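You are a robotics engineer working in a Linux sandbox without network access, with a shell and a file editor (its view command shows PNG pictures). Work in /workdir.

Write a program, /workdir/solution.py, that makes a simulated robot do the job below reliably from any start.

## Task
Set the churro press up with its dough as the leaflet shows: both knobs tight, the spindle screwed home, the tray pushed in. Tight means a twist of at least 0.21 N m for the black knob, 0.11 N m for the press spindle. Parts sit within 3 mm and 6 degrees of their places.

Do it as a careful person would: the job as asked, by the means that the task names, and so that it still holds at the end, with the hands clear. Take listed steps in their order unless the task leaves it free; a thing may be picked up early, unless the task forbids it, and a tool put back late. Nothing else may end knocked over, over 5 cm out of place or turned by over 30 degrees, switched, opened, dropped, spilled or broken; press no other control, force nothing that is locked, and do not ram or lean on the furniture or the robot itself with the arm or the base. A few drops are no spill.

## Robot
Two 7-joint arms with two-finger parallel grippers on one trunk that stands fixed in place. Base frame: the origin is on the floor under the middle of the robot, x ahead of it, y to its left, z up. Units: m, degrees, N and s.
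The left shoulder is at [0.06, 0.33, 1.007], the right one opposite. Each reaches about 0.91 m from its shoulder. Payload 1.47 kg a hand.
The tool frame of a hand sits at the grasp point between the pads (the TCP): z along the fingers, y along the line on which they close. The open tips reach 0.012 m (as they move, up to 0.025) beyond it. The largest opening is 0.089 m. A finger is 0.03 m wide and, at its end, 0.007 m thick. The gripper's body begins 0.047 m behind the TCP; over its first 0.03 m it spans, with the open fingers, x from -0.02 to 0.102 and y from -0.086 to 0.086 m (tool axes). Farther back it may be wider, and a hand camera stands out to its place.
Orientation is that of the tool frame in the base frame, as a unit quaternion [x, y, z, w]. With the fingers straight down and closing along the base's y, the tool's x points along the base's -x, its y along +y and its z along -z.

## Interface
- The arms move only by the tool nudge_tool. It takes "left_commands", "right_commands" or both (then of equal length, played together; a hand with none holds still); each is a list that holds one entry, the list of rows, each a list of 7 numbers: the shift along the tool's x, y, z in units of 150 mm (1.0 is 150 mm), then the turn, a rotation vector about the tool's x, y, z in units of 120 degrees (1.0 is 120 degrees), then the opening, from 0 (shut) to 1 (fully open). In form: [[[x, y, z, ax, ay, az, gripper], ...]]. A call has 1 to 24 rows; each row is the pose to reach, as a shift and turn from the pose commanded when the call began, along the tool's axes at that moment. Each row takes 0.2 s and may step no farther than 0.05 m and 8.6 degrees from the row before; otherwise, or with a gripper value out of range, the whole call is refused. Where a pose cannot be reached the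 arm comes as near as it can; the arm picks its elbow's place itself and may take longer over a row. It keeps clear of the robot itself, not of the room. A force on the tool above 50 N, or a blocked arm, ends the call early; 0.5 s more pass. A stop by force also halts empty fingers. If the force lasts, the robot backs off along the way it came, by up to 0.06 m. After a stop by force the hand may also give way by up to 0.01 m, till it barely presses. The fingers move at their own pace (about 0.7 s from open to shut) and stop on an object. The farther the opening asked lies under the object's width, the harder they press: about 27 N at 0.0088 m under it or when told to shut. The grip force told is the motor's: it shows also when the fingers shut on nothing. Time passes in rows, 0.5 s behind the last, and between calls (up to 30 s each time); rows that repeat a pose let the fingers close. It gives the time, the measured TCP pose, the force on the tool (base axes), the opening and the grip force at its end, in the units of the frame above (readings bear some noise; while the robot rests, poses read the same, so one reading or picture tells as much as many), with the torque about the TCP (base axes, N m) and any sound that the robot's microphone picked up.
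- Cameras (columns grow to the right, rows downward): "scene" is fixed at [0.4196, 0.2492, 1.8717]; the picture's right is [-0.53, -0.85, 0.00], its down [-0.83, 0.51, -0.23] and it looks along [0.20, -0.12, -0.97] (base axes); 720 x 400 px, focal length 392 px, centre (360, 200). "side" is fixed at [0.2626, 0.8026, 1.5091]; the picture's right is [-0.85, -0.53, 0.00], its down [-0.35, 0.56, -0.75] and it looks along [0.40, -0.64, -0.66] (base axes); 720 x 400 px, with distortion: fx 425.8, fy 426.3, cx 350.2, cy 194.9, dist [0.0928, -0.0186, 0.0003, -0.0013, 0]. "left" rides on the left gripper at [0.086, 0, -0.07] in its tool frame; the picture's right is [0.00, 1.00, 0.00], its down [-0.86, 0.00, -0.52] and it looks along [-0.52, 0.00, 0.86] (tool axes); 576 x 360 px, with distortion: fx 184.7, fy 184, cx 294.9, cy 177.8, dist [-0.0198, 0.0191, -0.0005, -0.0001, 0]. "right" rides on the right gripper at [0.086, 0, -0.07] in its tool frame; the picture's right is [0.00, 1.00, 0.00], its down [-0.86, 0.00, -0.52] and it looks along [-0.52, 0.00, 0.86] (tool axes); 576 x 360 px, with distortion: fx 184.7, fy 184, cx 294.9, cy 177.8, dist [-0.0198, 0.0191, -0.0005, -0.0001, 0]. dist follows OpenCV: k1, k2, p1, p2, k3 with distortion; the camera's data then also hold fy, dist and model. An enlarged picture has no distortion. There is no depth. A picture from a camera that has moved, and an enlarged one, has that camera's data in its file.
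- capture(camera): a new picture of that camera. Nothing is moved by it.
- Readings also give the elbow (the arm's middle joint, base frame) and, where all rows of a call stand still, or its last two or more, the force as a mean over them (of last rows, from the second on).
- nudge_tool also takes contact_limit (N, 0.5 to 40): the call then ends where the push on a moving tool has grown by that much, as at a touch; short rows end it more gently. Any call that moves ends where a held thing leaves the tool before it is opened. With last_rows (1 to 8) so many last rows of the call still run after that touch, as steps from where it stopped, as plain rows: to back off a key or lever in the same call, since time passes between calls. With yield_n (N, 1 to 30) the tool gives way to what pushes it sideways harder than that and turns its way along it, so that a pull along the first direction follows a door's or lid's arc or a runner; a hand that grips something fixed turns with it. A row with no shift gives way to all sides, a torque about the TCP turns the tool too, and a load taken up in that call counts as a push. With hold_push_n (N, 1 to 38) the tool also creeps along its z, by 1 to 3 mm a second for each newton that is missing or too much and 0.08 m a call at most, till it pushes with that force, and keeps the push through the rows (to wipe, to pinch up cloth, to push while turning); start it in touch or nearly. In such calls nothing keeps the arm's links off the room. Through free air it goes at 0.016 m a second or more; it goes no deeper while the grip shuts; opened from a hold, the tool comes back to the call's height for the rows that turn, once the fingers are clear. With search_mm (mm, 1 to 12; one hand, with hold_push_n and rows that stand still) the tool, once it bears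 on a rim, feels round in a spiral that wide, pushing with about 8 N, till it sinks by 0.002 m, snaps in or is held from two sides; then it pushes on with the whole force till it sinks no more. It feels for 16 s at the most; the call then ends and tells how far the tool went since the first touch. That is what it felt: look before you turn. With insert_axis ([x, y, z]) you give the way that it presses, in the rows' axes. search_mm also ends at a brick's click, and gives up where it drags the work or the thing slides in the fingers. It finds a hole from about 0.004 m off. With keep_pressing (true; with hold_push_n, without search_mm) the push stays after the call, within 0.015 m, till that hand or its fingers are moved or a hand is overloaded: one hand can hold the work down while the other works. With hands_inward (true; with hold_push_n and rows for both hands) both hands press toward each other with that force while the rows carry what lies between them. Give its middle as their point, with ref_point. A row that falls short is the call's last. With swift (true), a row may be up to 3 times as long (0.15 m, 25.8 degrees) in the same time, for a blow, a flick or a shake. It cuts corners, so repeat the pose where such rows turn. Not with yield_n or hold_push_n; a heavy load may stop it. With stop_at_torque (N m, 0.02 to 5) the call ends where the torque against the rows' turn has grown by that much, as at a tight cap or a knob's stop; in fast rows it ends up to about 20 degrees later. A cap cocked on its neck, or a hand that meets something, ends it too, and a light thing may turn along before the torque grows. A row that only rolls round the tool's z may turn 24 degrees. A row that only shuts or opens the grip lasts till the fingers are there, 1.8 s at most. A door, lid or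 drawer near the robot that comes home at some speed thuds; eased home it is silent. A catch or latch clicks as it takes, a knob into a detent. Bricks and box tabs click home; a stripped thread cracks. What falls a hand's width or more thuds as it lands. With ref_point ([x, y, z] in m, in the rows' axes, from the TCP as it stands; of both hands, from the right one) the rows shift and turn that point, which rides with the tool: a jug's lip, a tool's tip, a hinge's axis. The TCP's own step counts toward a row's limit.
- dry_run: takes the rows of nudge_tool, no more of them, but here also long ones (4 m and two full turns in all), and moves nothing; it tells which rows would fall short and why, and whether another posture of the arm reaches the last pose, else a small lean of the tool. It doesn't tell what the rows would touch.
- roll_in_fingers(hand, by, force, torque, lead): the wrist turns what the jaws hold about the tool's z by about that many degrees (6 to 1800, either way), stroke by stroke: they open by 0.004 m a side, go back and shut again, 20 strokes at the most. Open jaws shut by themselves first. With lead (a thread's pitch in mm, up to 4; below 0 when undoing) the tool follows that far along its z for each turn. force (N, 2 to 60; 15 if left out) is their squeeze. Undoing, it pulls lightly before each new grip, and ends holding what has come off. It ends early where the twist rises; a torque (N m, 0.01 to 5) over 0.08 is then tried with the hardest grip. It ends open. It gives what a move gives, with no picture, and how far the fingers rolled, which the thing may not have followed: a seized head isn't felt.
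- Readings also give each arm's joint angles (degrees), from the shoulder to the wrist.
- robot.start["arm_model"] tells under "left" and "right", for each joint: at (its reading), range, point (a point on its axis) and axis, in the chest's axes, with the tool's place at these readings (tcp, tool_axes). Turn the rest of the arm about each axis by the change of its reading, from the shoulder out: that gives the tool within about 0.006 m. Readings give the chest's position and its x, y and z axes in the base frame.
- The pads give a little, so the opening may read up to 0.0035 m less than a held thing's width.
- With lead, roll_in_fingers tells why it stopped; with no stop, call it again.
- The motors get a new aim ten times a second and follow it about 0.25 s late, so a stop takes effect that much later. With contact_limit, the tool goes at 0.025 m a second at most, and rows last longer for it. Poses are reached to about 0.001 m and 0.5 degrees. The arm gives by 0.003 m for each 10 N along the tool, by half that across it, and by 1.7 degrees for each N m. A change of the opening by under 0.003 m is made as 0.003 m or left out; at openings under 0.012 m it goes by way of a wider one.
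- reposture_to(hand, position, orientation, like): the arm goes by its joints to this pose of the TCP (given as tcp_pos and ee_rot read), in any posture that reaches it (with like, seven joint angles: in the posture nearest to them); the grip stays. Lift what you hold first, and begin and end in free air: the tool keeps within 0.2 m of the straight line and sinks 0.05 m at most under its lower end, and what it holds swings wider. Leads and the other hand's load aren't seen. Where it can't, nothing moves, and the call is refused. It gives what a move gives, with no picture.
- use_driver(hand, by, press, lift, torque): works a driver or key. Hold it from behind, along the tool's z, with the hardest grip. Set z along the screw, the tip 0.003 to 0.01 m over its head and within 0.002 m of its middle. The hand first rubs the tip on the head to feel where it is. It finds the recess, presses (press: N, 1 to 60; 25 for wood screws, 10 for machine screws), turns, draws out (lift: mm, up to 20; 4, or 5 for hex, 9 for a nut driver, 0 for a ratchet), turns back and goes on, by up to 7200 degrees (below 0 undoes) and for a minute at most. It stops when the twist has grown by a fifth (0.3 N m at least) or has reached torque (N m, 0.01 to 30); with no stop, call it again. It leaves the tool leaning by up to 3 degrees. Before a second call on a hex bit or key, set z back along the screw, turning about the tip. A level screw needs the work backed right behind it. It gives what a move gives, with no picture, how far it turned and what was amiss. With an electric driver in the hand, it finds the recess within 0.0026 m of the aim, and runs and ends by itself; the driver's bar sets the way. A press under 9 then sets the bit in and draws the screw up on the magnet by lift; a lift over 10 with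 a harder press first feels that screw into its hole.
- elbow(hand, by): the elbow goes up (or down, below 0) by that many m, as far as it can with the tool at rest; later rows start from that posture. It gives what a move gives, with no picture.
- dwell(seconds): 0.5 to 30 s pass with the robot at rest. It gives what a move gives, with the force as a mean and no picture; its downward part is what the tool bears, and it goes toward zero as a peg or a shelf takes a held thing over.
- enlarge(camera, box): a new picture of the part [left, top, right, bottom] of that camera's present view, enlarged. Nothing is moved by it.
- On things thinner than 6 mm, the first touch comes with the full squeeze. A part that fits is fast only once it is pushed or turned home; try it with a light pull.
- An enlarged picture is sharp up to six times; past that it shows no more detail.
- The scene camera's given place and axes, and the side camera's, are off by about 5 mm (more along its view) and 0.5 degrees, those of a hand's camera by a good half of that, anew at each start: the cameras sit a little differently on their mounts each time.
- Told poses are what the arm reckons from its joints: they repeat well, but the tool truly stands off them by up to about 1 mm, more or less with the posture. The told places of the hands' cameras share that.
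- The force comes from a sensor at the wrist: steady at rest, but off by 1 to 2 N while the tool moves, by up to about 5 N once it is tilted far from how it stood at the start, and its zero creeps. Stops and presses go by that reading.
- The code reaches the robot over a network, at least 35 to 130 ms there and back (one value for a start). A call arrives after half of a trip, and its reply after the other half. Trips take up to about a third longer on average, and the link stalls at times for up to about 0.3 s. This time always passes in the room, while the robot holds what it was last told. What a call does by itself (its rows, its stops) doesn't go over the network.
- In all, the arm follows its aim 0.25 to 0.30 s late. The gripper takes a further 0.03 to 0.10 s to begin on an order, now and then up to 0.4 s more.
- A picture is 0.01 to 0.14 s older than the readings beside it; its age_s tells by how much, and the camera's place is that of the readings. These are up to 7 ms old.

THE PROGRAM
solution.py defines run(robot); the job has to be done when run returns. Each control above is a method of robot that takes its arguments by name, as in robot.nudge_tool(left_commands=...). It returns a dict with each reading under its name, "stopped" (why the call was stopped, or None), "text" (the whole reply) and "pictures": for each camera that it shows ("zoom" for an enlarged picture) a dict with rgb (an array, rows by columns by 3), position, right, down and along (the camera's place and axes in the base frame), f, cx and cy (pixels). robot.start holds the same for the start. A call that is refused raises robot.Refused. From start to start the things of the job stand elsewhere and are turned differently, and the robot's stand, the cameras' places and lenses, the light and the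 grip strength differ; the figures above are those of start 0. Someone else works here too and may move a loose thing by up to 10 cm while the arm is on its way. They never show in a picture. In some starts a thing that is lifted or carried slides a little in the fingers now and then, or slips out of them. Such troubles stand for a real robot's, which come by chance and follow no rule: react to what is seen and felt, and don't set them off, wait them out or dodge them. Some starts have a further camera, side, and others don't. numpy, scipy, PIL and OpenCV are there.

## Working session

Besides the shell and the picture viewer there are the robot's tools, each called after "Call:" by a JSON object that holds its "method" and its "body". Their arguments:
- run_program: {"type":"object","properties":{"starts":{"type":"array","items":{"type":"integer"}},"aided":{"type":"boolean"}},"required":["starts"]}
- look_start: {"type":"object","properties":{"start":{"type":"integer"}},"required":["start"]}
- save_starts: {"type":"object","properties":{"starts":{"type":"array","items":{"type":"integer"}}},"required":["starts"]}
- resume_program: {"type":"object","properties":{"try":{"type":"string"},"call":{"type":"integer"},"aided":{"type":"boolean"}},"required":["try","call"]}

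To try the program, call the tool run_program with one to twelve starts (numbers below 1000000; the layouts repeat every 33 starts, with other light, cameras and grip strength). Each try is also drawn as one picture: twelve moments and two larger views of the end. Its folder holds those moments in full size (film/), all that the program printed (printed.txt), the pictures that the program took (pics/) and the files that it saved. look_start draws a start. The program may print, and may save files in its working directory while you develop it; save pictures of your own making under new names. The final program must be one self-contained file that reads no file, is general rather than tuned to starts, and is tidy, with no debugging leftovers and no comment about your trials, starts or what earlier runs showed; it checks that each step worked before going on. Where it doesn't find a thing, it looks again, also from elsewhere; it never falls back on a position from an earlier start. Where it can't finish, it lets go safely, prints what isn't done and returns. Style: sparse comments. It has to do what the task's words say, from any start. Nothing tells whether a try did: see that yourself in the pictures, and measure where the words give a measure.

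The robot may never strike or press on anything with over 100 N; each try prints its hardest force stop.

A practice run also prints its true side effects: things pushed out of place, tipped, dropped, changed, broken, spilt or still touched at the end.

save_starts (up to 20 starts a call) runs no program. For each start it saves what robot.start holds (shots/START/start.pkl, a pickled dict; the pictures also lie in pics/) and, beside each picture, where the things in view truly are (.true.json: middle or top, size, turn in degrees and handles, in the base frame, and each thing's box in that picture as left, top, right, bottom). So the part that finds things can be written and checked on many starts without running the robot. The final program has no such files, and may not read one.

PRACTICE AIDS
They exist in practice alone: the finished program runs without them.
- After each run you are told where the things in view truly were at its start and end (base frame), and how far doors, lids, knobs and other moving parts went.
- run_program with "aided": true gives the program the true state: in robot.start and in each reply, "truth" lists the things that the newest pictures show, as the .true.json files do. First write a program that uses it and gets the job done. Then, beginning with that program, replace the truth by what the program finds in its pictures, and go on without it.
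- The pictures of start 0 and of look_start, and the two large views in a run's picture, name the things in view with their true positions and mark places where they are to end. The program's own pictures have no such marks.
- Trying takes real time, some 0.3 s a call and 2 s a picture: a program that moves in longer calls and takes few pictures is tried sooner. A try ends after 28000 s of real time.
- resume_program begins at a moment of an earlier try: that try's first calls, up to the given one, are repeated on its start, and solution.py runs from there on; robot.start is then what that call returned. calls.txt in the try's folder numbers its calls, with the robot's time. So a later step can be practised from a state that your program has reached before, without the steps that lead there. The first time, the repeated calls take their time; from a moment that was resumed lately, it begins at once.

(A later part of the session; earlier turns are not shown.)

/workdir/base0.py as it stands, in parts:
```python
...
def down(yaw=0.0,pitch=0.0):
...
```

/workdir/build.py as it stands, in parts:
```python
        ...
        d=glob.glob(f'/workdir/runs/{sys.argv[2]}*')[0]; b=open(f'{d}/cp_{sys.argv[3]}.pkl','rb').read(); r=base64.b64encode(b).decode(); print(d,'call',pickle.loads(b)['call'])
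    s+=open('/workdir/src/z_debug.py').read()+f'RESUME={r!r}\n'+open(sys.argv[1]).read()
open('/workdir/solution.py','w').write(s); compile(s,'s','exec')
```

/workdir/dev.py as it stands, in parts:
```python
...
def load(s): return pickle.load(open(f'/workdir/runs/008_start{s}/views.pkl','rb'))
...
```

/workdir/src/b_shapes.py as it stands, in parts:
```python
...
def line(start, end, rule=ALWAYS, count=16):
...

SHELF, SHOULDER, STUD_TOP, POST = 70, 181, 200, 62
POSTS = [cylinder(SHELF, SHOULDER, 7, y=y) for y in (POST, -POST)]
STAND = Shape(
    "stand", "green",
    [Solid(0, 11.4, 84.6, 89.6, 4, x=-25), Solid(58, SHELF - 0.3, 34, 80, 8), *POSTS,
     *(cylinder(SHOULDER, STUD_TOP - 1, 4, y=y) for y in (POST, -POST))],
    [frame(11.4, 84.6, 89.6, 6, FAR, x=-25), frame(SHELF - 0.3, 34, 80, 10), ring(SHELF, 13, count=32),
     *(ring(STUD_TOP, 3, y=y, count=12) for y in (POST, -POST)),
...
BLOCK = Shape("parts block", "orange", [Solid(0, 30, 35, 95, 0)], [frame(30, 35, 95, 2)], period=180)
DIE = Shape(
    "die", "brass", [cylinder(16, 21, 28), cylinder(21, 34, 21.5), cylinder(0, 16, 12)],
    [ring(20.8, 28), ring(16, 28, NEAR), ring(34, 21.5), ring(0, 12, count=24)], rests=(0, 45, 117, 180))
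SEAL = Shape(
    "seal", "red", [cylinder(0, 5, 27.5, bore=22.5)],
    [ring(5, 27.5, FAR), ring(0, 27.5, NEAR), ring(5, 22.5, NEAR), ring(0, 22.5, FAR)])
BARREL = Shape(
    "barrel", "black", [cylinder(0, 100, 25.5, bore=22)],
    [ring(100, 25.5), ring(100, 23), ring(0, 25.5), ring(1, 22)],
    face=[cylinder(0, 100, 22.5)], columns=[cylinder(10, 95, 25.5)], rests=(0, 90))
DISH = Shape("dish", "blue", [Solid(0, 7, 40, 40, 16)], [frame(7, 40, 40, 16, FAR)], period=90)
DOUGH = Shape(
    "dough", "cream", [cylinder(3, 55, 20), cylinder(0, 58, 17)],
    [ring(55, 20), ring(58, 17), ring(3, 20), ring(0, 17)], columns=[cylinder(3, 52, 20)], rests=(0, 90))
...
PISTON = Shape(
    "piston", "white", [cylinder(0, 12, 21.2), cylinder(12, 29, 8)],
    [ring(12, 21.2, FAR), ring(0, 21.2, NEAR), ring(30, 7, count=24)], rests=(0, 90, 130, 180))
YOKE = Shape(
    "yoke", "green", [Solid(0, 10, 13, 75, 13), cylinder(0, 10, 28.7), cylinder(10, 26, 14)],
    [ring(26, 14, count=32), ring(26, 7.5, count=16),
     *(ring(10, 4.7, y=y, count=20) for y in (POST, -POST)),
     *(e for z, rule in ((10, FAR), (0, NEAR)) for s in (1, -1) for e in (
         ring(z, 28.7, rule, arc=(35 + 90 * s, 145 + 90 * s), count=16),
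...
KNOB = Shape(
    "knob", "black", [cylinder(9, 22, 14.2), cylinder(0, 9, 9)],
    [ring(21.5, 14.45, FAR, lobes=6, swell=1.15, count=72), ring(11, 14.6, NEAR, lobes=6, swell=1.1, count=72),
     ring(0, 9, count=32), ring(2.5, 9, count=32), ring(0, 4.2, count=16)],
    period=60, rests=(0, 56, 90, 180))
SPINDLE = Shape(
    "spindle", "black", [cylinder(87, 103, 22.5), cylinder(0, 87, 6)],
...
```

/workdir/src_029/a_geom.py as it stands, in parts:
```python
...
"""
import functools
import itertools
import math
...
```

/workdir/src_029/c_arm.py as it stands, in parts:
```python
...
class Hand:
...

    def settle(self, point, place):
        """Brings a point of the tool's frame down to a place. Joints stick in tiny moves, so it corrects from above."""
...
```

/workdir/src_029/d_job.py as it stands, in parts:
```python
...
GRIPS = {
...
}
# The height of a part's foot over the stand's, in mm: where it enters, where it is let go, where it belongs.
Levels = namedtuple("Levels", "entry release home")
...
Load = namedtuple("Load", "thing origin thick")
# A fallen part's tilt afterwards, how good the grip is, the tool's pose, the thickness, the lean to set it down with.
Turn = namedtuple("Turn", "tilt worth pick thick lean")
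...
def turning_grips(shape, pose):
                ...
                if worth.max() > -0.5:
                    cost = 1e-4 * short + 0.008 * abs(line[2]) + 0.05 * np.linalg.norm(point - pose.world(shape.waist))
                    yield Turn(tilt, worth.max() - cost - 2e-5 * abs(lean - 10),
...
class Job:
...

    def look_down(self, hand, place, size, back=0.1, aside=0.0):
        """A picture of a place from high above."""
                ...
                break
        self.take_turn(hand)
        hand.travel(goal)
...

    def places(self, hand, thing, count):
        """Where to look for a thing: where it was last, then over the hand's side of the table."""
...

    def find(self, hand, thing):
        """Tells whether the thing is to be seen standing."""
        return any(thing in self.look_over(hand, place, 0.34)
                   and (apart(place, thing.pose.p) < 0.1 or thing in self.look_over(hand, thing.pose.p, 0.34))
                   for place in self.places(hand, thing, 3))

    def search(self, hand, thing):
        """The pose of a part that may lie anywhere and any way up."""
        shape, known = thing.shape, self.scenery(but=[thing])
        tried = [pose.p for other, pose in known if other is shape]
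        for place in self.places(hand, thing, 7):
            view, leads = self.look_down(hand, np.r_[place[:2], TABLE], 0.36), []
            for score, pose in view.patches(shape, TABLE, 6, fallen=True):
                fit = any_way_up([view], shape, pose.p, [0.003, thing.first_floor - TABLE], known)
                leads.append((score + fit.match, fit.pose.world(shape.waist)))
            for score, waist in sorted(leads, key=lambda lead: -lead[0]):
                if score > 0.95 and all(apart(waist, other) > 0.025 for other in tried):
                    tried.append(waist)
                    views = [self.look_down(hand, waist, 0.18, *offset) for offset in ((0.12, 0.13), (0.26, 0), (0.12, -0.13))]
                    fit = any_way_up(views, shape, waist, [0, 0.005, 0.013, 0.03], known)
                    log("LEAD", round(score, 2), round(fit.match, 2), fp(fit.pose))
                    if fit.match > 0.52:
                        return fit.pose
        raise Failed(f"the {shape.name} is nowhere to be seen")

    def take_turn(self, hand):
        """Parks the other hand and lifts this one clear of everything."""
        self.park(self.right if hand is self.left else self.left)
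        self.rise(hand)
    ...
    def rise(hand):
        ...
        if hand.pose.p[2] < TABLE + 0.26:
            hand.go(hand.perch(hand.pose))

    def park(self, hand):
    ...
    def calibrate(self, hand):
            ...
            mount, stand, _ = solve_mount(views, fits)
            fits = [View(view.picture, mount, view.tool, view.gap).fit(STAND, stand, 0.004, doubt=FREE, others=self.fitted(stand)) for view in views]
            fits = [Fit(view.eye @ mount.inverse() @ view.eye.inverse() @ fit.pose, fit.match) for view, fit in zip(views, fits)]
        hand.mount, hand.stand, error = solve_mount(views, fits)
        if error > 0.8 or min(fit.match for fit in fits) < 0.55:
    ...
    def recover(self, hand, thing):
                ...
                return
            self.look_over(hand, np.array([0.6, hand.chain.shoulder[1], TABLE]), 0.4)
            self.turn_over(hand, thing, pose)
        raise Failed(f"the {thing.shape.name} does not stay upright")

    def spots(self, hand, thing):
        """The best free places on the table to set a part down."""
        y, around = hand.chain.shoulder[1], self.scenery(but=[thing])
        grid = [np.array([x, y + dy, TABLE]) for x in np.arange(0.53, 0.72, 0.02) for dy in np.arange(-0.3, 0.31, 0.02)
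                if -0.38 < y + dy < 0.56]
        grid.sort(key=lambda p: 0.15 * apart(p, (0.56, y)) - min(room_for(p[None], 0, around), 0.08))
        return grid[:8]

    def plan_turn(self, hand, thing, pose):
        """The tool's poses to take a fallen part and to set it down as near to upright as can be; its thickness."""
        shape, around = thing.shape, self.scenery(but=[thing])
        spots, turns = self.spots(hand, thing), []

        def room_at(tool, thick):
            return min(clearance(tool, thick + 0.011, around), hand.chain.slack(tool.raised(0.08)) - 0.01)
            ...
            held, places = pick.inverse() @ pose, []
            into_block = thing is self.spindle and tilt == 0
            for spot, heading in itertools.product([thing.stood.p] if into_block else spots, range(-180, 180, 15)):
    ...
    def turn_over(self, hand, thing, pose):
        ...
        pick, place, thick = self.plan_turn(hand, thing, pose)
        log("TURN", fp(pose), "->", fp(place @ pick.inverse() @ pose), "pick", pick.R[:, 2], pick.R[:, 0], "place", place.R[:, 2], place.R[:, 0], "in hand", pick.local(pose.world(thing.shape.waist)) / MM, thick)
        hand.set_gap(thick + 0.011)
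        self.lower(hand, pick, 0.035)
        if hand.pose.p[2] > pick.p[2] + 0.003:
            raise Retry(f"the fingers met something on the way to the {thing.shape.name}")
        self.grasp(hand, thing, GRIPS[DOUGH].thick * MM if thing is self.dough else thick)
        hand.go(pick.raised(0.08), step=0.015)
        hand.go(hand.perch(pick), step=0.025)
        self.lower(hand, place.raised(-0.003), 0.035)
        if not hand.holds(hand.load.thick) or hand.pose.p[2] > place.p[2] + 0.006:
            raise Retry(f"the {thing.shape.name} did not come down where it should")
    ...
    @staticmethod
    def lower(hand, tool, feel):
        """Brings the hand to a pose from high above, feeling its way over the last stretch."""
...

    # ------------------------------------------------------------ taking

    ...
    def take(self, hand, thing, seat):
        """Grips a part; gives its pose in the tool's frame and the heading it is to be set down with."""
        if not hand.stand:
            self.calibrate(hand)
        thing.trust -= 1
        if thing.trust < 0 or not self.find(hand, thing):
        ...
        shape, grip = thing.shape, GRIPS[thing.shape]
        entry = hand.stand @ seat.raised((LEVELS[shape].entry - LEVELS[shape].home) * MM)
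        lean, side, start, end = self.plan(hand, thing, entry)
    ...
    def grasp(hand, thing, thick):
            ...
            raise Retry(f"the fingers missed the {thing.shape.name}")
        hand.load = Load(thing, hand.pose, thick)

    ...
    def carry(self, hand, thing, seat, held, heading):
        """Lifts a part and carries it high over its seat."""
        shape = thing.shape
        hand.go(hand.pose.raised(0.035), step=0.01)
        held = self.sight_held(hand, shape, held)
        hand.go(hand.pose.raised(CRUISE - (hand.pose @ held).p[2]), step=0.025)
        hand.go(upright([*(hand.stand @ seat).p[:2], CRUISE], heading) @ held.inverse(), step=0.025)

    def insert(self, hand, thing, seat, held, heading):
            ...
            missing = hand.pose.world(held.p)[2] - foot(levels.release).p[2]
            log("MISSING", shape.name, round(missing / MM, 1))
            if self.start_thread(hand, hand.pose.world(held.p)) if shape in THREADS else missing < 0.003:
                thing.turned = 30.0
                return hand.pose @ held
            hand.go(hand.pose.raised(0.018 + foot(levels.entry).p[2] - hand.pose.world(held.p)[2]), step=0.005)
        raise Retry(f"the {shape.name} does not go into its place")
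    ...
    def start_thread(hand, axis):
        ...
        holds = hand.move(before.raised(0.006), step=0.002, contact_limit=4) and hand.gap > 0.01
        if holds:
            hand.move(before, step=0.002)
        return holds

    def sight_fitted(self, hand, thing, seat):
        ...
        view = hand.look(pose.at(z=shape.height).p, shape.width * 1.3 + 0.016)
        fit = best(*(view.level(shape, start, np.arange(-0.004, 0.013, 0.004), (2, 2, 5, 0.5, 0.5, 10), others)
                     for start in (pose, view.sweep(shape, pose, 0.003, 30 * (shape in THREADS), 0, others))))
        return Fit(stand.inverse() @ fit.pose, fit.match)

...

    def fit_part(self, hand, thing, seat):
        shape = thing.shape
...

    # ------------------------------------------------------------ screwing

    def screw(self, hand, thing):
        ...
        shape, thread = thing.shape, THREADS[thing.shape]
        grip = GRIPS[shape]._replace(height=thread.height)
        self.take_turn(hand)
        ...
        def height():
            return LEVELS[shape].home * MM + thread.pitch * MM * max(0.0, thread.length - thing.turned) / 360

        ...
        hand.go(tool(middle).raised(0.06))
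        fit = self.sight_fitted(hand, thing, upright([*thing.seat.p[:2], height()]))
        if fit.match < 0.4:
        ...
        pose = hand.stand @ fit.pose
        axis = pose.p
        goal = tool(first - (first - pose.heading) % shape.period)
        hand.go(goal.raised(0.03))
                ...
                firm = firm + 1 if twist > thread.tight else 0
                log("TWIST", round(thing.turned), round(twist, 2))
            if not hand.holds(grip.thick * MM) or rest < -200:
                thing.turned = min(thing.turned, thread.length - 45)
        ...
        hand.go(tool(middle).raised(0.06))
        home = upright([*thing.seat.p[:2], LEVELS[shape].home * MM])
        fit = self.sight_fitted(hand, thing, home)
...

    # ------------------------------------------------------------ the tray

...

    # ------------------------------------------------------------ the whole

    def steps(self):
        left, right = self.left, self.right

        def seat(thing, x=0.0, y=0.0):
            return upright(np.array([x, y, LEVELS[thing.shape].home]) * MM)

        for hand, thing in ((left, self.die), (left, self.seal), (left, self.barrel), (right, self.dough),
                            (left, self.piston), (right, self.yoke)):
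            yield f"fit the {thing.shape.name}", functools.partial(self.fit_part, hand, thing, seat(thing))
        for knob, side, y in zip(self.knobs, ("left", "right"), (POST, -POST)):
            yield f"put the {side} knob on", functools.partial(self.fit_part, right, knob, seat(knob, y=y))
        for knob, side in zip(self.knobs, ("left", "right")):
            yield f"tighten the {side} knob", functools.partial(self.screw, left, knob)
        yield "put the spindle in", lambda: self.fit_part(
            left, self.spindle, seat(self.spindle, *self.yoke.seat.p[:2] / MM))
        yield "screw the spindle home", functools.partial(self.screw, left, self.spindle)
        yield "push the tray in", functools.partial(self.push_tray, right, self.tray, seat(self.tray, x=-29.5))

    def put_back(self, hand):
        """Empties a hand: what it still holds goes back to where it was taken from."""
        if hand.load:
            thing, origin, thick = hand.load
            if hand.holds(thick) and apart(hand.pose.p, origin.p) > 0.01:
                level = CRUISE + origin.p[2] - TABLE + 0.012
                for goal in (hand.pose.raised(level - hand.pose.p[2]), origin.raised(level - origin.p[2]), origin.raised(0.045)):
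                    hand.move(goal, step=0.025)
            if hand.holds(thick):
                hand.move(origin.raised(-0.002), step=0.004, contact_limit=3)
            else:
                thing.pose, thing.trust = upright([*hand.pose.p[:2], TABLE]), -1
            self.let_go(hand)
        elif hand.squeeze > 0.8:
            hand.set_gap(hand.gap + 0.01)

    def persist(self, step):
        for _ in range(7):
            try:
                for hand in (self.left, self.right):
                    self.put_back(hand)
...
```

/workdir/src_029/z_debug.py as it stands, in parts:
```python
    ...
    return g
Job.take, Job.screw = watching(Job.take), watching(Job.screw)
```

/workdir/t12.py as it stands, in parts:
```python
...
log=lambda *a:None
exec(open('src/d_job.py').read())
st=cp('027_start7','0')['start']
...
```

```bash
cd /workdir && python3 - <<'E'
def sub(f,a,b):
    s=open(f).read(); assert s.count(a)==1,(f,a,s.count(a)); open(f,'w').write(s.replace(a,b))
def span(f,a,b,new):
    s=open(f).read(); assert s.count(a)==1,(a,s.count(a)); i=s.index(a); j=s.index(b,i) if b else len(s); open(f,'w').write(s[:i]+new+s[j:])
G,B,V,A,J='src/a_geom.py','src/b_shapes.py','src/b_view.py','src/c_arm.py','src/d_job.py'
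sub(G,"import functools\n","import contextlib\nimport functools\n")
sub(A,'''    def settle(self''','''    def bear(self, goal, step):
        """A move with a load, noted for the way back."""
        self.go(goal, step)
        self.load.way.append(goal)

    def settle(self''')
span(J,"# The height of a part's foot","# A fallen part's tilt",'''# The height of a part's foot over the stand's, in mm: where it enters, where it is let go, where it then sits.
Levels = namedtuple("Levels", "entry release seat")
LEVELS = {
    DIE: Levels(70, 54, 54), SEAL: Levels(88, 85, 75), BARREL: Levels(88, 80, 80), DOUGH: Levels(180, 144, 88),
    PISTON: Levels(180, 169.5, 146), YOKE: Levels(200, 180.5, 180.5), KNOB: Levels(200, 198, 198),
    SPINDLE: Levels(206, 203, 203), TRAY: Levels(20, 14, 14),
}
# In mm the pitch, the foot's height when home and the pads' height on the part; in degrees the thread's length
# and the hand's stroke; the twist to reach.
Thread = namedtuple("Thread", "pitch home pads length stroke tight")
THREADS = {KNOB: Thread(1.25, 190.5, 5, 2160, 60, 0.3), SPINDLE: Thread(6.0, 178, 80, 1440, 90, 0.17)}
# What a hand holds, the tool's poses since it took it, and its thickness.
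Load = namedtuple("Load", "thing way thick")
''')
span(J,"    def look_down(self","    def places(self",'''    def hover(self, hand, place, back=0.1, aside=0.0):
        """Takes the hand high over a place, or as near as it gets."""
        over = upright([*place[:2], TABLE + self.headroom], hand.facing(place))
        for back in np.arange(min(back, apart(place, hand.chain.shoulder) - 0.31), 0.5, 0.02):
            goal = Pose(over.at(-back, aside).p, leaning(over.heading, 35))
            if hand.chain.slack(goal) > 0.05:
                break
        self.take_turn(hand)
        with contextlib.suppress(Retry):
            hand.travel(goal)

    def look_down(self, hand, place, size, *offset):
        self.hover(hand, place, *offset)
        return hand.look(place, size)

    def look_over(self, hand, place):
        """Tells which loose things stand round a place."""
        view = self.look_down(hand, np.r_[place[:2], TABLE], 0.34)
        return [t for t in self.things if not t.seat and t.trust >= 0 and self.locate(view, t)]

''')
span(J,"    def find(self","    def take_turn(self",'''    def find(self, hand, thing):
        """Tells whether the thing is to be seen standing."""
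        return any(thing in self.look_over(hand, place)
                   and (apart(place, thing.pose.p) < 0.1 or thing in self.look_over(hand, thing.pose.p))
                   for place in self.places(hand, thing, 3))

    def search(self, hand, thing):
        """The pose of a part that may lie anywhere and any way up."""
        shape, known = thing.shape, self.scenery(but=[thing])
        tried = [pose.p for other, pose in known if other not in (STAND, BLOCK, DISH, TRAY)]
        for place in self.places(hand, thing, 7):
            view, leads = self.look_down(hand, np.r_[place[:2], TABLE], 0.36), []
            for score, pose in view.patches(shape, TABLE, 6, fallen=True):
                fit = any_way_up([view], shape, pose.p, [0.003, thing.first_floor - TABLE], known)
                leads.append((score + fit.match, fit.pose.world(shape.waist)))
            for score, waist in sorted(leads, key=lambda lead: -lead[0]):
                if score > 0.95 and all(apart(waist, other) > 0.025 for other in tried):
                    tried.append(waist)
                    views = [self.look_down(hand, waist, 0.18, *offset)
                             for offset in ((0.12, 0.13), (0.26, 0), (0.12, -0.13))]
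                    fit = any_way_up(views, shape, waist, [0, 0.005, 0.013, 0.03], known)
                    waist = fit.pose.world(shape.waist)
                    paint = max(view.painted(shape.colour, waist, shape.size / 4) for view in views)
                    if fit.match > 0.52 and (paint > 0.25 or shape in (BARREL, SEAL)):
                        return fit.pose
        raise Failed(f"the {shape.name} is nowhere to be seen")

''')
sub(J,"            hand.go(hand.perch(hand.pose))\n","            hand.move(hand.perch(hand.pose))\n")
sub(J,'''            fits = [View(view.picture, mount, view.tool, view.gap).fit(STAND, stand, 0.004, doubt=FREE, others=self.fitted(stand)) for view in views]
            fits = [Fit(view.eye @ mount.inverse() @ view.eye.inverse() @ fit.pose, fit.match) for view, fit in zip(views, fits)]
''','''            for i, view in enumerate(views):
                true = View(view.picture, mount, view.tool, view.gap)
                fit = true.fit(STAND, stand, 0.004, doubt=FREE, others=self.fitted(stand))
                fits[i] = Fit(view.eye @ true.eye.inverse() @ fit.pose, fit.match)
''')
sub(J,"            self.look_over(hand, np.array([0.6, hand.chain.shoulder[1], TABLE]), 0.4)\n","")
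span(J,"    def spots(self","    def plan_turn(self",'''    def spots(self, hand, thing):
        """The places with most bare table round them, to set a part down."""
        middle = np.array([0.6, hand.chain.shoulder[1] * 0.9, TABLE])
        self.look_over(hand, middle)
        view, around = hand.look(middle, 0.42), self.scenery(but=[thing])
        grid = middle + np.mgrid[-3:7, -14:15, 0:1].reshape(3, -1).T * 0.02
        return sorted(grid, key=lambda spot: 0.1 * apart(spot, middle) - min(room_for(spot[None], 0, around), 0.08)
                      - 0.1 * view.painted("table", spot, 0.06))[:12]

''')
sub(J,'''        shape, around = thing.shape, self.scenery(but=[thing])
        spots, turns = self.spots(hand, thing), []
''','''        spots, turns = self.spots(hand, thing), []
        shape, around = thing.shape, self.scenery(but=[thing])
''')
sub(J,"into_block = thing is self.spindle and tilt == 0","into_block = shape is SPINDLE and tilt == 0 and thing.stood")
sub(J,"cost = 1e-4 * short + 0.008 * abs(line[2]) + 0.05 * np.linalg.norm(point - pose.world(shape.waist))","cost = 1e-4 * short + 0.008 * abs(line[2]) + 0.1 * np.linalg.norm(point - pose.world(shape.waist))")
span(J,'        log("TURN"',"        hand.set_gap(thick + 0.011)","")
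sub(J,'''        hand.go(pick.raised(0.08), step=0.015)
        hand.go(hand.perch(pick), step=0.025)
        self.lower(hand, place.raised(-0.003), 0.035)
''','''        hand.bear(pick.raised(0.04), 0.015)
        hand.bear(hand.perch(pick), 0.025)
        hand.travel(hand.perch(place))
        hand.load.way.append(hand.pose)
        self.lower(hand, place.raised(-0.003))
''')
sub(J,"        self.lower(hand, pick, 0.035)\n","        hand.travel(hand.perch(pick))\n        self.lower(hand, pick)\n")
span(J,"    def lower(hand","    # ------------------------------------------------------------ taking",'''    def lower(hand, tool):
        """Brings the hand down to a pose, feeling its way over the last stretch."""
        hand.go(tool.raised(0.08), step=0.025)
        hand.go(tool.raised(0.035), step=0.015)
        hand.move(tool, step=0.003, contact_limit=4)

''')
sub(J,'''        if not hand.stand:
            self.calibrate(hand)
        thing.trust -= 1''','''        thing.trust -= 1''')
sub(J,"seat.raised((LEVELS[shape].entry - LEVELS[shape].home) * MM)","seat.raised(LEVELS[shape].entry * MM - seat.p[2])")
sub(J,"Load(thing, hand.pose, thick)","Load(thing, [hand.pose], thick)")
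sub(J,'''        hand.go(hand.pose.raised(0.035), step=0.01)
        held = self.sight_held(hand, shape, held)
        hand.go(hand.pose.raised(CRUISE - (hand.pose @ held).p[2]), step=0.025)
        hand.go(upright([*(hand.stand @ seat).p[:2], CRUISE], heading) @ held.inverse(), step=0.025)
''','''        hand.bear(hand.pose.raised(0.035), 0.01)
        held = self.sight_held(hand, thing.shape, held)
        hand.bear(hand.pose.raised(CRUISE - (hand.pose @ held).p[2]), 0.025)
        hand.bear(upright([*(hand.stand @ seat).p[:2], CRUISE], heading) @ held.inverse(), 0.025)
''')
sub(J,'''high over its seat."""
        shape = thing.shape
''','''high over its seat."""
''')
span(J,'            log("MISSING"','            hand.go(hand.pose.raised(0.018','''            if self.start_thread(hand, hand.pose.world(held.p)) if shape in THREADS else missing < 0.003:
                return
''')
sub(J,'''        if holds:
            hand.move(before, step=0.002)
''','''        if holds:
            hand.move(before, step=0.002)
            hand.load.thing.turned = 30.0
''')
span(J,"        fit = best(*(view.level(shape, start, np.arange(-0.004","        return Fit(stand.inverse() @ fit.pose",'''        heights = [0] if shape is TRAY else np.arange(-0.004, 0.013, 0.004)
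        swept = view.sweep(shape, pose, 0.005 if shape is DOUGH else 0.003, 30 * (shape in THREADS), 0, others)
        fit = best(*(view.level(shape, start, heights, (2, 2, 5, 0.5, 0.5, 10), others) for start in (pose, swept)))
''')
span(J,"    def fit_part(self","    # ------------------------------------------------------------ screwing",'''    def seated(self, hand, thing, seat):
        """Tells whether a part is seen to sit in its place, and notes just where."""
        fit = self.sight_fitted(hand, thing, seat)
        if (fit.match > 0.55 and abs(fit.pose.p[2] - seat.p[2]) < 0.006
                and apart(fit.pose.p, seat.p) < (0.005 if thing is self.dough else 0.003)):
            thing.seat = upright([*fit.pose.p[:2], seat.p[2]], fit.pose.heading)
        return bool(thing.seat)

    def fit_part(self, hand, thing, x=0.0, y=0.0):
        """Puts a part in its place on the stand, unless it has slipped into it already."""
        seat = upright([x, y, LEVELS[thing.shape].seat * MM])
        if not hand.stand:
            self.calibrate(hand)
        if thing.trust < 0 and thing.pose and apart(thing.pose.p, hand.stand.p) < 0.13:
            self.hover(hand, (hand.stand @ seat).p, 0.03 if thing is not self.tray else 0.12)
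            if self.seated(hand, thing, seat):
                return
        held, heading = self.take(hand, thing, seat)
        if thing is self.tray:
            self.slide_in(hand, seat, held)
        else:
            self.carry(hand, thing, seat, held, heading)
            self.insert(hand, thing, seat, held, heading)
        self.let_go(hand)
        hand.set_gap(max(hand.opening, 0.05))
        thing.pose, thing.trust = hand.stand @ seat, -1
        if not self.seated(hand, thing, seat):
            raise Retry(f"the {thing.shape.name} is not seen in its place")

    def slide_in(self, hand, seat, held):
        """Sets the tray down between the rails, a little short of the backstop, and pushes it in."""
        def tool(x, y, z):
            return hand.stand.at(x, y, z) @ held.inverse()

        hand.bear(hand.pose.raised(0.04), 0.01)
        held = self.sight_held(hand, TRAY, held)
        for y in (hand.stand.local(hand.pose.world(held.p))[1], 0):
            hand.bear(tool(-0.124, y, 0.04), 0.02)
        held = self.sight_held(hand, TRAY, held)
        hand.bear(tool(-0.124, 0, 0.027), 0.01)
        hand.move(tool(seat.p[0] - 0.02, 0, 0.027), step=0.005, contact_limit=4)
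        held = self.sight_held(hand, TRAY, held, [(STAND, hand.stand)])
        self.sight_stand(hand, [(TRAY, hand.pose @ held)])
        hand.settle(held.p, hand.stand.at(seat.p[0] - 0.02, 0, 0.023).p)
        hand.move(hand.pose.raised(-0.014), step=0.003, contact_limit=3)
        for _ in range(3):
            hand.move(hand.pose.moved(hand.stand.R @ [0.002, 0, 0.001]))
            hand.move(hand.pose.moved(hand.stand.R @ [0.024, 0, 0]), step=0.002, contact_limit=3.5)
            if hand.stand.local(hand.pose.world(held.p))[0] > seat.p[0] - 0.0025:
                return
        raise Retry("the tray sticks short of the backstop")

    def centre_dough(self, hand):
        """The dough drops the last stretch and may land off the middle; the barrel's wall eases it back."""
        grip = GRIPS[BARREL]
        for _ in range(2):
            off = self.dough.seat.p * [1, 1, 0]
            if np.linalg.norm(off) < 0.0024:
                return
            if not hand.stand:
                self.calibrate(hand)
            pose, away = hand.stand @ self.barrel.seat, -hand.stand.R @ off / np.linalg.norm(off)
            lean, _, _, heading = self.plan(hand, self.barrel, pose)
            tool = tool_on(pose, grip, heading, lean)
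            self.take_turn(hand)
            hand.set_gap(grip.loose * MM)
            hand.travel(hand.perch(tool))
            self.lower(hand, tool)
            hand.set_gap(0)
            middle = hand.pose.moved((hand.stand.p - pose.p) * [1, 1, 0])
            way = [middle.raised(0.0015), middle.moved(0.0025 * away + 0.0015 * UP), middle.raised(0.0015), middle]
            hand.play([(pose, 0) for pose in way for _ in range(4)])
            hand.set_gap(grip.loose * MM)
            hand.go(hand.pose.raised(0.06), step=0.02)
            for thing in (self.barrel, self.dough):
                self.seated(hand, thing, upright(thing.seat.p * UP))

''')
span(J,"        grip = GRIPS[shape]._replace","        self.take_turn(hand)","        grip = GRIPS[shape]._replace(height=thread.pads)\n")
sub(J,"return LEVELS[shape].home * MM + thread.pitch * MM * max(0.0, thread.length - thing.turned) / 360","return (thread.home + thread.pitch * max(0.0, thread.length - thing.turned) / 360) * MM")
span(J,'                log("TWIST"',"            if not hand.holds(grip.thick * MM) or","")
span(J,"        home = upright([*thing.seat.p[:2], LEVELS","    # ------------------------------------------------------------ the tray",'''        fit = self.sight_thread(hand, thing, thread.home * MM)
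        if thing.turned < thread.length - 120:
            raise Retry(f"the {shape.name} stops short of home")
        thing.seat = upright([*thing.seat.p[:2], thread.home * MM], fit.heading)
        hand.go(hand.pose.moved(-0.1 * ahead(middle)))

    def sight_thread(self, hand, thing, height):
        """Where a part is on its thread; if clearly higher than thought, its turns are counted anew."""
        thread = THREADS[thing.shape]
        fit = self.sight_fitted(hand, thing, upright([*thing.seat.p[:2], height]))
        if fit.match < 0.4:
            raise Retry(f"the {thing.shape.name} is not to be seen on its thread")
        if fit.match > 0.7 and fit.pose.p[2] > height + 0.0055:
            thing.turned = max(0.0, thread.length - 360 * (fit.pose.p[2] / MM - thread.home) / thread.pitch)
        return fit.pose

''')
span(J,"        fit = self.sight_fitted(hand, thing, upright([*thing.seat.p[:2], height()]))","        axis = pose.p\n","        pose = self.sight_thread(hand, thing, height())\n        pose = hand.stand @ pose\n")
span(J,"    # ------------------------------------------------------------ the tray",None,'''    # ------------------------------------------------------------ the whole

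    def steps(self):
        """The leaflet's steps, each as a name and a function."""
        left, right, step = self.left, self.right, functools.partial
        for thing in (self.die, self.seal, self.barrel):
            yield f"fit the {thing.shape.name}", step(self.fit_part, left, thing)
        yield "put the dough in", step(self.fit_part, right, self.dough)
        yield "centre the dough", step(self.centre_dough, left)
        yield "put the piston in", step(self.fit_part, left, self.piston)
        yield "fit the yoke", step(self.fit_part, right, self.yoke)
        for knob, side, y in zip(self.knobs, ("left", "right"), (POST, -POST)):
            yield f"put the {side} knob on", step(self.fit_part, right, knob, y=y * MM)
        for knob, side in zip(self.knobs, ("left", "right")):
            yield f"tighten the {side} knob", step(self.screw, left, knob)
        yield "put the spindle in", lambda: self.fit_part(left, self.spindle, *self.yoke.seat.p[:2])
        yield "screw the spindle home", step(self.screw, left, self.spindle)
        yield "push the tray in", step(self.fit_part, right, self.tray, x=BACKSTOP * MM)

    def put_back(self, hand):
        """Empties a hand: what it still holds goes back the way it came."""
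        if hand.load:
            thing, way, thick = hand.load
            for pose in way[:0:-1]:
                if hand.holds(thick):
                    hand.move(pose, step=0.025)
            if hand.holds(thick):
                hand.move(way[0].raised(-0.002), step=0.004, contact_limit=3)
            else:
                thing.pose, thing.trust = upright([*hand.pose.p[:2], TABLE]), -1
            self.let_go(hand)
        elif hand.squeeze > 0.8:
            hand.set_gap(hand.gap + 0.01)

    def persist(self, step):
        for _ in range(7):
            try:
                for hand in (self.left, self.right):
                    self.put_back(hand)
                return step()
            except (Retry, self.robot.Refused) as trouble:
                print(f"Starting this step over: {trouble}.")
        raise Failed("seven attempts went wrong")

    def stand_clear(self):
        for action, hand in itertools.product((self.put_back, self.park), (self.left, self.right)):
            with contextlib.suppress(Retry, self.robot.Refused):
                action(hand)


def run(robot):
    job = Job(robot)
    steps = list(job.steps())
    try:
        while steps:
            job.persist(steps[0][1])
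            steps.pop(0)
        print("The churro press is set up.")
    except Failed as reason:
        print(f"Stopping: {reason}. Not done: {'; '.join(name for name, _ in steps)}.")
    finally:
        job.stand_clear()
''')
sub(B,"SHELF, SHOULDER, STUD_TOP, POST = 70, 181, 200, 62","SHELF, SHOULDER, STUD_TOP, POST, BACKSTOP = 70, 181, 200, 62, -29.5")
# debug layer
Z='src/z_debug.py'
s=open(Z).read()
s=s.replace("Job.take, Job.screw = watching(Job.take), watching(Job.screw)","""Job.fit_part, Job.take, Job.screw = watching(Job.fit_part), watching(Job.take), watching(Job.screw)
def after(owner, name, say):
    f = getattr(owner, name) if owner else globals()[name]
    def g(*a, **k):
        r = f(*a, **k); say(r, *a, **k); return r
    if owner: setattr(owner, name, g)
    else: globals()[name] = g
after(Job, 'sight_fitted', lambda r, s, h, t, seat: log('SEATED', t.shape.name, fp(r.pose), (r.pose.p - seat.p) / MM, round(r.match, 2), round(t.turned)))
def _lead(r, views, shape, place, levels, others=()):
    if len(views) > 1:
        log('LEAD', round(r.match, 2), fp(r.pose))
        pickle.dump(dict(views=[dict(picture=v.picture, eye=tuple(v.eye), tool=tuple(v.tool), gap=v.gap) for v in views], name=shape.name, place=place, scenery=[(a.name, tuple(b)) for a, b in others]), open(f'lead{CALLS[0]}.pkl', 'wb'))
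after(None, 'any_way_up', _lead)
after(Job, 'plan_turn', lambda r, s, h, t, pose: log('TURN', fp(pose), '->', fp(r[1] @ r[0].inverse() @ pose), 'inhand', r[0].local(pose.world(t.shape.waist)) / MM))
after(Hand, 'twist', lambda r, *a: log('TWIST', round(r, 2)))
_print = print
def print(*a, **k):
    if 'file' not in k: _print('[%d]' % CALLS[0], 'RETRY' if 'over' in a[0] else 'SAID', *a, file=LOG, flush=True)
    _print(*a, **k)""")
open(Z,'w').write(s)
E
grep -n "log(" src/[a-d]*.py; awk 'length>120{print FILENAME": "FNR" "length}' src/[a-d]*.py
cat > e16.py <<'E'
def run(robot):
    job=make_job(robot)
    try:
        for i,(name,step) in enumerate(job.steps()):
            if i==4:
                WATCH[:]=['chilled dough','press barrel','star die','barrel seal']
                o=job.dough.seat.p; log('BEFORE',o/MM)
                if np.linalg.norm(o[:2])<0.0024: job.dough.seat=upright([*(o[:2]/np.linalg.norm(o[:2])*0.0025),o[2]])
            log('STEP',i,name); job.persist(step); checkpoint(job,str(i))
            if i==4: log('AFTER',job.dough.seat.p/MM,job.barrel.seat.p/MM); break
        log('DONE')
    except Exception: log(traceback.format_exc())
E
python3 build.py e16.py
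```

```text
src/b_view.py:118:        r, g, b = np.log(cv2.GaussianBlur(self.picture["rgb"].astype(np.float32), (0, 0), 0.7) + 6).transpose(2, 0, 1)
src/b_shapes.py: 76 126
src/b_shapes.py: 181 127
src/b_view.py: 158 130
src/b_view.py: 172 121
src/b_view.py: 177 121
src/d_job.py: 367 122
```

Call:
{"method": "run_program", "body": {"starts": [2,5,7,8,11,13,14,15], "aided": true}}

```text
start 2: the program ran to its end; ended at 218 s after 164 calls; force stops 0; side effects: none; picture: runs/030_start2/film.png
truly, at the start (base frame, m): press stand middle [0.656, 0.078, 0.84], turned -84.0 degrees; star die middle [0.834, 0.429, 0.771], turned -104.0 degrees; barrel seal middle [0.689, 0.536, 0.742], turned -58.0 degrees; press barrel middle [0.62, 0.275, 0.79], turned -69.0 degrees; chilled dough middle [0.607, -0.294, 0.773], turned -99.0 degrees; press piston middle [0.7, 0.412, 0.755], turned -92.0 degrees; press yoke middle [0.74, -0.238, 0.753], turned -81.0 degrees; catch tray middle [0.619, -0.089, 0.75], turned -93.0 degrees; black knob middle [0.576, -0.195, 0.751], turned -62.0 degrees; black knob middle [0.659, -0.176, 0.751], turned -98.0 degrees; press spindle middle [0.809, 0.332, 0.796], turned -104.0 degrees
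truly, at the end (base frame, m): press stand middle [0.656, 0.078, 0.84], turned -84.0 degrees; star die middle [0.68, 0.081, 0.811], turned -82.0 degrees; barrel seal middle [0.68, 0.08, 0.817], turned -81.0 degrees; press barrel middle [0.68, 0.081, 0.87], turned -59.0 degrees; chilled dough middle [0.681, 0.08, 0.857], turned -68.0 degrees; press piston middle [0.7, 0.412, 0.755], turned -92.0 degrees; press yoke middle [0.74, -0.238, 0.753], turned -81.0 degrees; catch tray middle [0.619, -0.089, 0.75], turned -93.0 degrees; black knob middle [0.576, -0.195, 0.751], turned -62.0 degrees; black knob middle [0.659, -0.176, 0.751], turned -98.0 degrees; press spindle middle [0.809, 0.332, 0.796], turned -104.0 degrees; dough dish middle [0.607, -0.294, 0.743], turned -99.0 degrees; parts block middle [0.821, 0.381, 0.755], turned -104.0 degrees; leaflet middle [0.996, 0.288, 0.873], turned -91.0 degrees

start 5: the program ran to its end; ended at 211 s after 159 calls; force stops 0; side effects: none; picture: runs/030_start5/film.png
truly, at the start (base frame, m): press stand middle [0.64, 0.111, 0.84], turned -65.0 degrees; star die middle [0.687, 0.482, 0.771], turned -56.0 degrees; barrel seal middle [0.568, 0.49, 0.742], turned -95.0 degrees; press barrel middle [0.563, 0.316, 0.79], turned -102.0 degrees; chilled dough middle [0.691, -0.327, 0.773], turned -111.0 degrees; press piston middle [0.543, 0.399, 0.755], turned -90.0 degrees; press yoke middle [0.797, -0.142, 0.753], turned -95.0 degrees; catch tray middle [0.643, -0.094, 0.75], turned -79.0 degrees; black knob middle [0.574, -0.203, 0.751], turned -68.0 degrees; black knob middle [0.644, -0.196, 0.751], turned -94.0 degrees; press spindle middle [0.742, 0.399, 0.796], turned -56.0 degrees;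 dough dish middle [0.691, -0.327, 0.743], turned -111.0 degrees
truly, at the end (base frame, m): press stand middle [0.64, 0.111, 0.84], turned -65.0 degrees; star die middle [0.662, 0.121, 0.811], turned -47.0 degrees; barrel seal middle [0.662, 0.122, 0.817], turned -102.0 degrees; press barrel middle [0.662, 0.122, 0.87], turned -77.0 degrees; chilled dough middle [0.663, 0.121, 0.857], turned -77.0 degrees; press piston middle [0.543, 0.399, 0.755], turned -90.0 degrees; press yoke middle [0.797, -0.142, 0.753], turned -95.0 degrees; catch tray middle [0.643, -0.094, 0.75], turned -79.0 degrees; black knob middle [0.574, -0.203, 0.751], turned -68.0 degrees; black knob middle [0.644, -0.196, 0.751], turned -94.0 degrees; press spindle middle [0.742, 0.399, 0.796], turned -56.0 degrees; parts block middle [0.714, 0.441, 0.755], turned -56.0 degrees; dough dish middle [0.691, -0.327, 0.743], turned -111.0 degrees; leaflet middle [1.01, 0.345, 0.873], turned -97.0 degrees

start 7: the program ran to its end; ended at 363 s after 286 calls; force stops 0; side effects: none; picture: runs/030_start7/film.png
truly, at the start (base frame, m): press stand middle [0.707, 0.13, 0.84], turned -98.0 degrees; star die middle [0.679, 0.464, 0.771], turned -77.0 degrees; barrel seal middle [0.68, 0.563, 0.742], turned -90.0 degrees; press barrel middle [0.563, 0.29, 0.79], turned -78.0 degrees; chilled dough middle [0.622, -0.292, 0.773], turned -88.0 degrees; press piston middle [0.584, 0.414, 0.755], turned -93.0 degrees; press yoke middle [0.745, -0.266, 0.753], turned -58.0 degrees; catch tray middle [0.683, -0.057, 0.75], turned -94.0 degrees; black knob middle [0.56, -0.15, 0.751], turned -129.0 degrees; black knob middle [0.564, -0.211, 0.751], turned -91.0 degrees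; press spindle middle [0.702, 0.367, 0.796], turned -77.0 degrees; dough dish middle [0.622, -0.292, 0.743], turned -88.0 degrees; parts block middle [0.69, 0.415, 0.755], turned -77.0 degrees
truly, at the end (base frame, m): press stand middle [0.707, 0.13, 0.84], turned -98.0 degrees; star die middle [0.732, 0.126, 0.811], turned -93.0 degrees; barrel seal middle [0.732, 0.125, 0.817], turned 176.0 degrees; press barrel middle [0.732, 0.127, 0.87], turned -81.0 degrees; chilled dough middle [0.731, 0.128, 0.857], turned -61.0 degrees; press piston middle [0.584, 0.414, 0.755], turned -93.0 degrees; press yoke middle [0.745, -0.266, 0.753], turned -58.0 degrees; catch tray middle [0.683, -0.057, 0.75], turned -94.0 degrees; black knob middle [0.56, -0.15, 0.751], turned -129.0 degrees; black knob middle [0.564, -0.211, 0.751], turned -91.0 degrees; press spindle middle [0.702, 0.367, 0.796], turned -77.0 degrees; parts block middle [0.69, 0.416, 0.755], turned -77.0 degrees; dough dish middle [0.622, -0.292, 0.743], turned -88.0 degrees; leaflet middle [1.041, 0.299, 0.873], turned -96.0 degrees
Starting this step over: the seal does not go into its place.
Starting this step over: the seal does not go into its place.

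start 8: the program ran to its end; ended at 228 s after 162 calls; force stops 0; side effects: none; picture: runs/030_start8/film.png
truly, at the start (base frame, m): press stand middle [0.68, 0.145, 0.84], turned -86.0 degrees; star die middle [0.71, 0.479, 0.771], turned -80.0 degrees; barrel seal middle [0.621, 0.495, 0.742], turned -89.0 degrees; press barrel middle [0.602, 0.317, 0.79], turned -102.0 degrees; chilled dough middle [0.602, -0.303, 0.773], turned -99.0 degrees; press piston middle [0.615, 0.398, 0.755], turned -95.0 degrees; press yoke middle [0.717, -0.233, 0.753], turned -74.0 degrees; catch tray middle [0.63, -0.051, 0.75], turned -81.0 degrees; black knob middle [0.547, -0.203, 0.751], turned -79.0 degrees; black knob middle [0.612, -0.139, 0.751], turned -106.0 degrees; press spindle middle [0.728, 0.381, 0.796], turned -80.0 degrees; dough dish middle [0.602, -0.303, 0.743], turned -99.0 degrees
truly, at the end (base frame, m): press stand middle [0.68, 0.145, 0.84], turned -86.0 degrees; star die middle [0.705, 0.147, 0.811], turned -87.0 degrees; barrel seal middle [0.705, 0.146, 0.817], turned -108.0 degrees; press barrel middle [0.705, 0.147, 0.87], turned -98.0 degrees; chilled dough middle [0.706, 0.146, 0.857], turned -61.0 degrees; press piston middle [0.615, 0.398, 0.755], turned -95.0 degrees; press yoke middle [0.717, -0.233, 0.753], turned -74.0 degrees; catch tray middle [0.63, -0.051, 0.75], turned -81.0 degrees; black knob middle [0.547, -0.203, 0.751], turned -79.0 degrees; black knob middle [0.612, -0.139, 0.751], turned -106.0 degrees; press spindle middle [0.728, 0.38, 0.796], turned -80.0 degrees; parts block middle [0.718, 0.429, 0.755], turned -80.0 degrees; dough dish middle [0.602, -0.304, 0.743], turned -99.0 degrees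; leaflet middle [1.03, 0.396, 0.873], turned -73.0 degrees

start 11: the program ran to its end; ended at 219 s after 166 calls; force stops 0; side effects: none; picture: runs/030_start11/film.png
truly, at the start (base frame, m): press stand middle [0.666, 0.117, 0.84], turned -124.0 degrees; star die middle [0.77, 0.464, 0.771], turned -122.0 degrees; barrel seal middle [0.616, 0.482, 0.742], turned -99.0 degrees; press barrel middle [0.612, 0.317, 0.79], turned -63.0 degrees; chilled dough middle [0.601, -0.337, 0.773], turned -116.0 degrees; press piston middle [0.624, 0.408, 0.755], turned -89.0 degrees; press yoke middle [0.81, -0.161, 0.753], turned -64.0 degrees; catch tray middle [0.616, -0.094, 0.75], turned -96.0 degrees; black knob middle [0.557, -0.184, 0.751], turned -74.0 degrees; black knob middle [0.642, -0.192, 0.751], turned -114.0 degrees; press spindle middle [0.717, 0.379, 0.796], turned -122.0 degrees; parts block middle [0.743, 0.421, 0.755], turned -122.0 degrees
truly, at the end (base frame, m): press stand middle [0.666, 0.117, 0.84], turned -124.0 degrees; star die middle [0.686, 0.103, 0.811], turned -134.0 degrees; barrel seal middle [0.686, 0.103, 0.817], turned -147.0 degrees; press barrel middle [0.686, 0.102, 0.87], turned -97.0 degrees; chilled dough middle [0.686, 0.102, 0.857], turned -86.0 degrees; press piston middle [0.624, 0.408, 0.755], turned -89.0 degrees; press yoke middle [0.81, -0.161, 0.753], turned -64.0 degrees; catch tray middle [0.616, -0.094, 0.75], turned -96.0 degrees; black knob middle [0.557, -0.184, 0.751], turned -74.0 degrees; black knob middle [0.642, -0.192, 0.751], turned -114.0 degrees; press spindle middle [0.715, 0.378, 0.796], turned -122.0 degrees; dough dish middle [0.601, -0.337, 0.743], turned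 -116.0 degrees; parts block middle [0.742, 0.42, 0.755], turned -122.0 degrees

start 13: the program ran to its end; ended at 229 s after 174 calls; force stops 0; side effects: none; picture: runs/030_start13/film.png
truly, at the start (base frame, m): press stand middle [0.638, 0.104, 0.84], turned -91.0 degrees; star die middle [0.777, 0.473, 0.771], turned -122.0 degrees; barrel seal middle [0.591, 0.496, 0.742], turned -59.0 degrees; press barrel middle [0.573, 0.297, 0.79], turned -120.0 degrees; chilled dough middle [0.582, -0.302, 0.773], turned -82.0 degrees; press piston middle [0.611, 0.405, 0.755], turned -105.0 degrees; press yoke middle [0.779, -0.137, 0.753], turned -81.0 degrees; catch tray middle [0.611, -0.073, 0.75], turned -94.0 degrees; black knob middle [0.544, -0.208, 0.751], turned -87.0 degrees; black knob middle [0.635, -0.194, 0.751], turned -65.0 degrees; press spindle middle [0.725, 0.388, 0.796], turned -122.0 degrees
truly, at the end (base frame, m): press stand middle [0.638, 0.104, 0.84], turned -91.0 degrees; star die middle [0.664, 0.103, 0.811], turned -94.0 degrees; barrel seal middle [0.664, 0.103, 0.817], turned -90.0 degrees; press barrel middle [0.664, 0.104, 0.87], turned -116.0 degrees; chilled dough middle [0.663, 0.104, 0.857], turned -50.0 degrees; press piston middle [0.611, 0.405, 0.755], turned -105.0 degrees; press yoke middle [0.779, -0.137, 0.753], turned -81.0 degrees; catch tray middle [0.611, -0.073, 0.75], turned -94.0 degrees; black knob middle [0.544, -0.208, 0.751], turned -87.0 degrees; black knob middle [0.635, -0.194, 0.751], turned -65.0 degrees; press spindle middle [0.725, 0.388, 0.796], turned -121.0 degrees; dough dish middle [0.582, -0.302, 0.743], turned -82.0 degrees; parts block middle [0.751, 0.431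, 0.755], turned -121.0 degrees; leaflet middle [0.957, 0.408, 0.873], turned -87.0 degrees

start 14: the program ran to its end; ended at 210 s after 156 calls; force stops 0; side effects: none; picture: runs/030_start14/film.png
truly, at the start (base frame, m): press stand middle [0.732, 0.11, 0.84], turned -104.0 degrees; star die middle [0.759, 0.454, 0.771], turned -114.0 degrees; barrel seal middle [0.606, 0.5, 0.742], turned -89.0 degrees; press barrel middle [0.572, 0.193, 0.79], turned -64.0 degrees; chilled dough middle [0.627, -0.283, 0.773], turned -62.0 degrees; press piston middle [0.587, 0.343, 0.755], turned -97.0 degrees; press yoke middle [0.776, -0.271, 0.753], turned -111.0 degrees; catch tray middle [0.605, -0.095, 0.75], turned -97.0 degrees; black knob middle [0.582, -0.183, 0.751], turned -77.0 degrees; black knob middle [0.644, -0.183, 0.751], turned -83.0 degrees; press spindle middle [0.718, 0.363, 0.796], turned -114.0 degrees
truly, at the end (base frame, m): press stand middle [0.732, 0.11, 0.84], turned -104.0 degrees; star die middle [0.755, 0.104, 0.811], turned -100.0 degrees; barrel seal middle [0.755, 0.103, 0.817], turned -124.0 degrees; press barrel middle [0.756, 0.104, 0.87], turned -63.0 degrees; chilled dough middle [0.757, 0.104, 0.857], turned -37.0 degrees; press piston middle [0.587, 0.343, 0.755], turned -97.0 degrees; press yoke middle [0.776, -0.271, 0.753], turned -111.0 degrees; catch tray middle [0.605, -0.095, 0.75], turned -97.0 degrees; black knob middle [0.582, -0.183, 0.751], turned -77.0 degrees; black knob middle [0.644, -0.183, 0.751], turned -83.0 degrees; press spindle middle [0.718, 0.363, 0.796], turned -114.0 degrees; parts block middle [0.739, 0.409, 0.755], turned -114.0 degrees; dough dish middle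 [0.627, -0.283, 0.743], turned -62.0 degrees; leaflet middle [1.078, 0.274, 0.873], turned -85.0 degrees

start 15: the program ran to its end; ended at 231 s after 170 calls; force stops 0; side effects: none; picture: runs/030_start15/film.png
truly, at the start (base frame, m): press stand middle [0.705, 0.133, 0.84], turned -97.0 degrees; star die middle [0.716, 0.485, 0.771], turned -97.0 degrees; barrel seal middle [0.609, 0.51, 0.742], turned -99.0 degrees; press barrel middle [0.593, 0.297, 0.79], turned -84.0 degrees; chilled dough middle [0.59, -0.3, 0.773], turned -98.0 degrees; press piston middle [0.589, 0.418, 0.755], turned -69.0 degrees; press yoke middle [0.712, -0.22, 0.753], turned -84.0 degrees; catch tray middle [0.65, -0.039, 0.75], turned -86.0 degrees; black knob middle [0.579, -0.21, 0.751], turned -116.0 degrees; black knob middle [0.559, -0.135, 0.751], turned -55.0 degrees; press spindle middle [0.703, 0.386, 0.796], turned -97.0 degrees; dough dish middle [0.59, -0.3, 0.743], turned -98.0 degrees
truly, at the end (base frame, m): press stand middle [0.705, 0.133, 0.84], turned -97.0 degrees; star die middle [0.73, 0.13, 0.811], turned -98.0 degrees; barrel seal middle [0.73, 0.131, 0.817], turned -133.0 degrees; press barrel middle [0.73, 0.13, 0.87], turned -86.0 degrees; chilled dough middle [0.731, 0.129, 0.857], turned -64.0 degrees; press piston middle [0.589, 0.418, 0.755], turned -69.0 degrees; press yoke middle [0.712, -0.22, 0.753], turned -84.0 degrees; catch tray middle [0.65, -0.039, 0.75], turned -86.0 degrees; black knob middle [0.579, -0.21, 0.751], turned -116.0 degrees; black knob middle [0.559, -0.135, 0.751], turned -55.0 degrees; press spindle middle [0.703, 0.386, 0.796], turned -97.0 degrees; leaflet middle [0.943, 0.294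, 0.873], turned -83.0 degrees; dough dish middle [0.59, -0.3, 0.743], turned -98.0 degrees; parts block middle [0.709, 0.435, 0.755], turned -97.0 degrees
```

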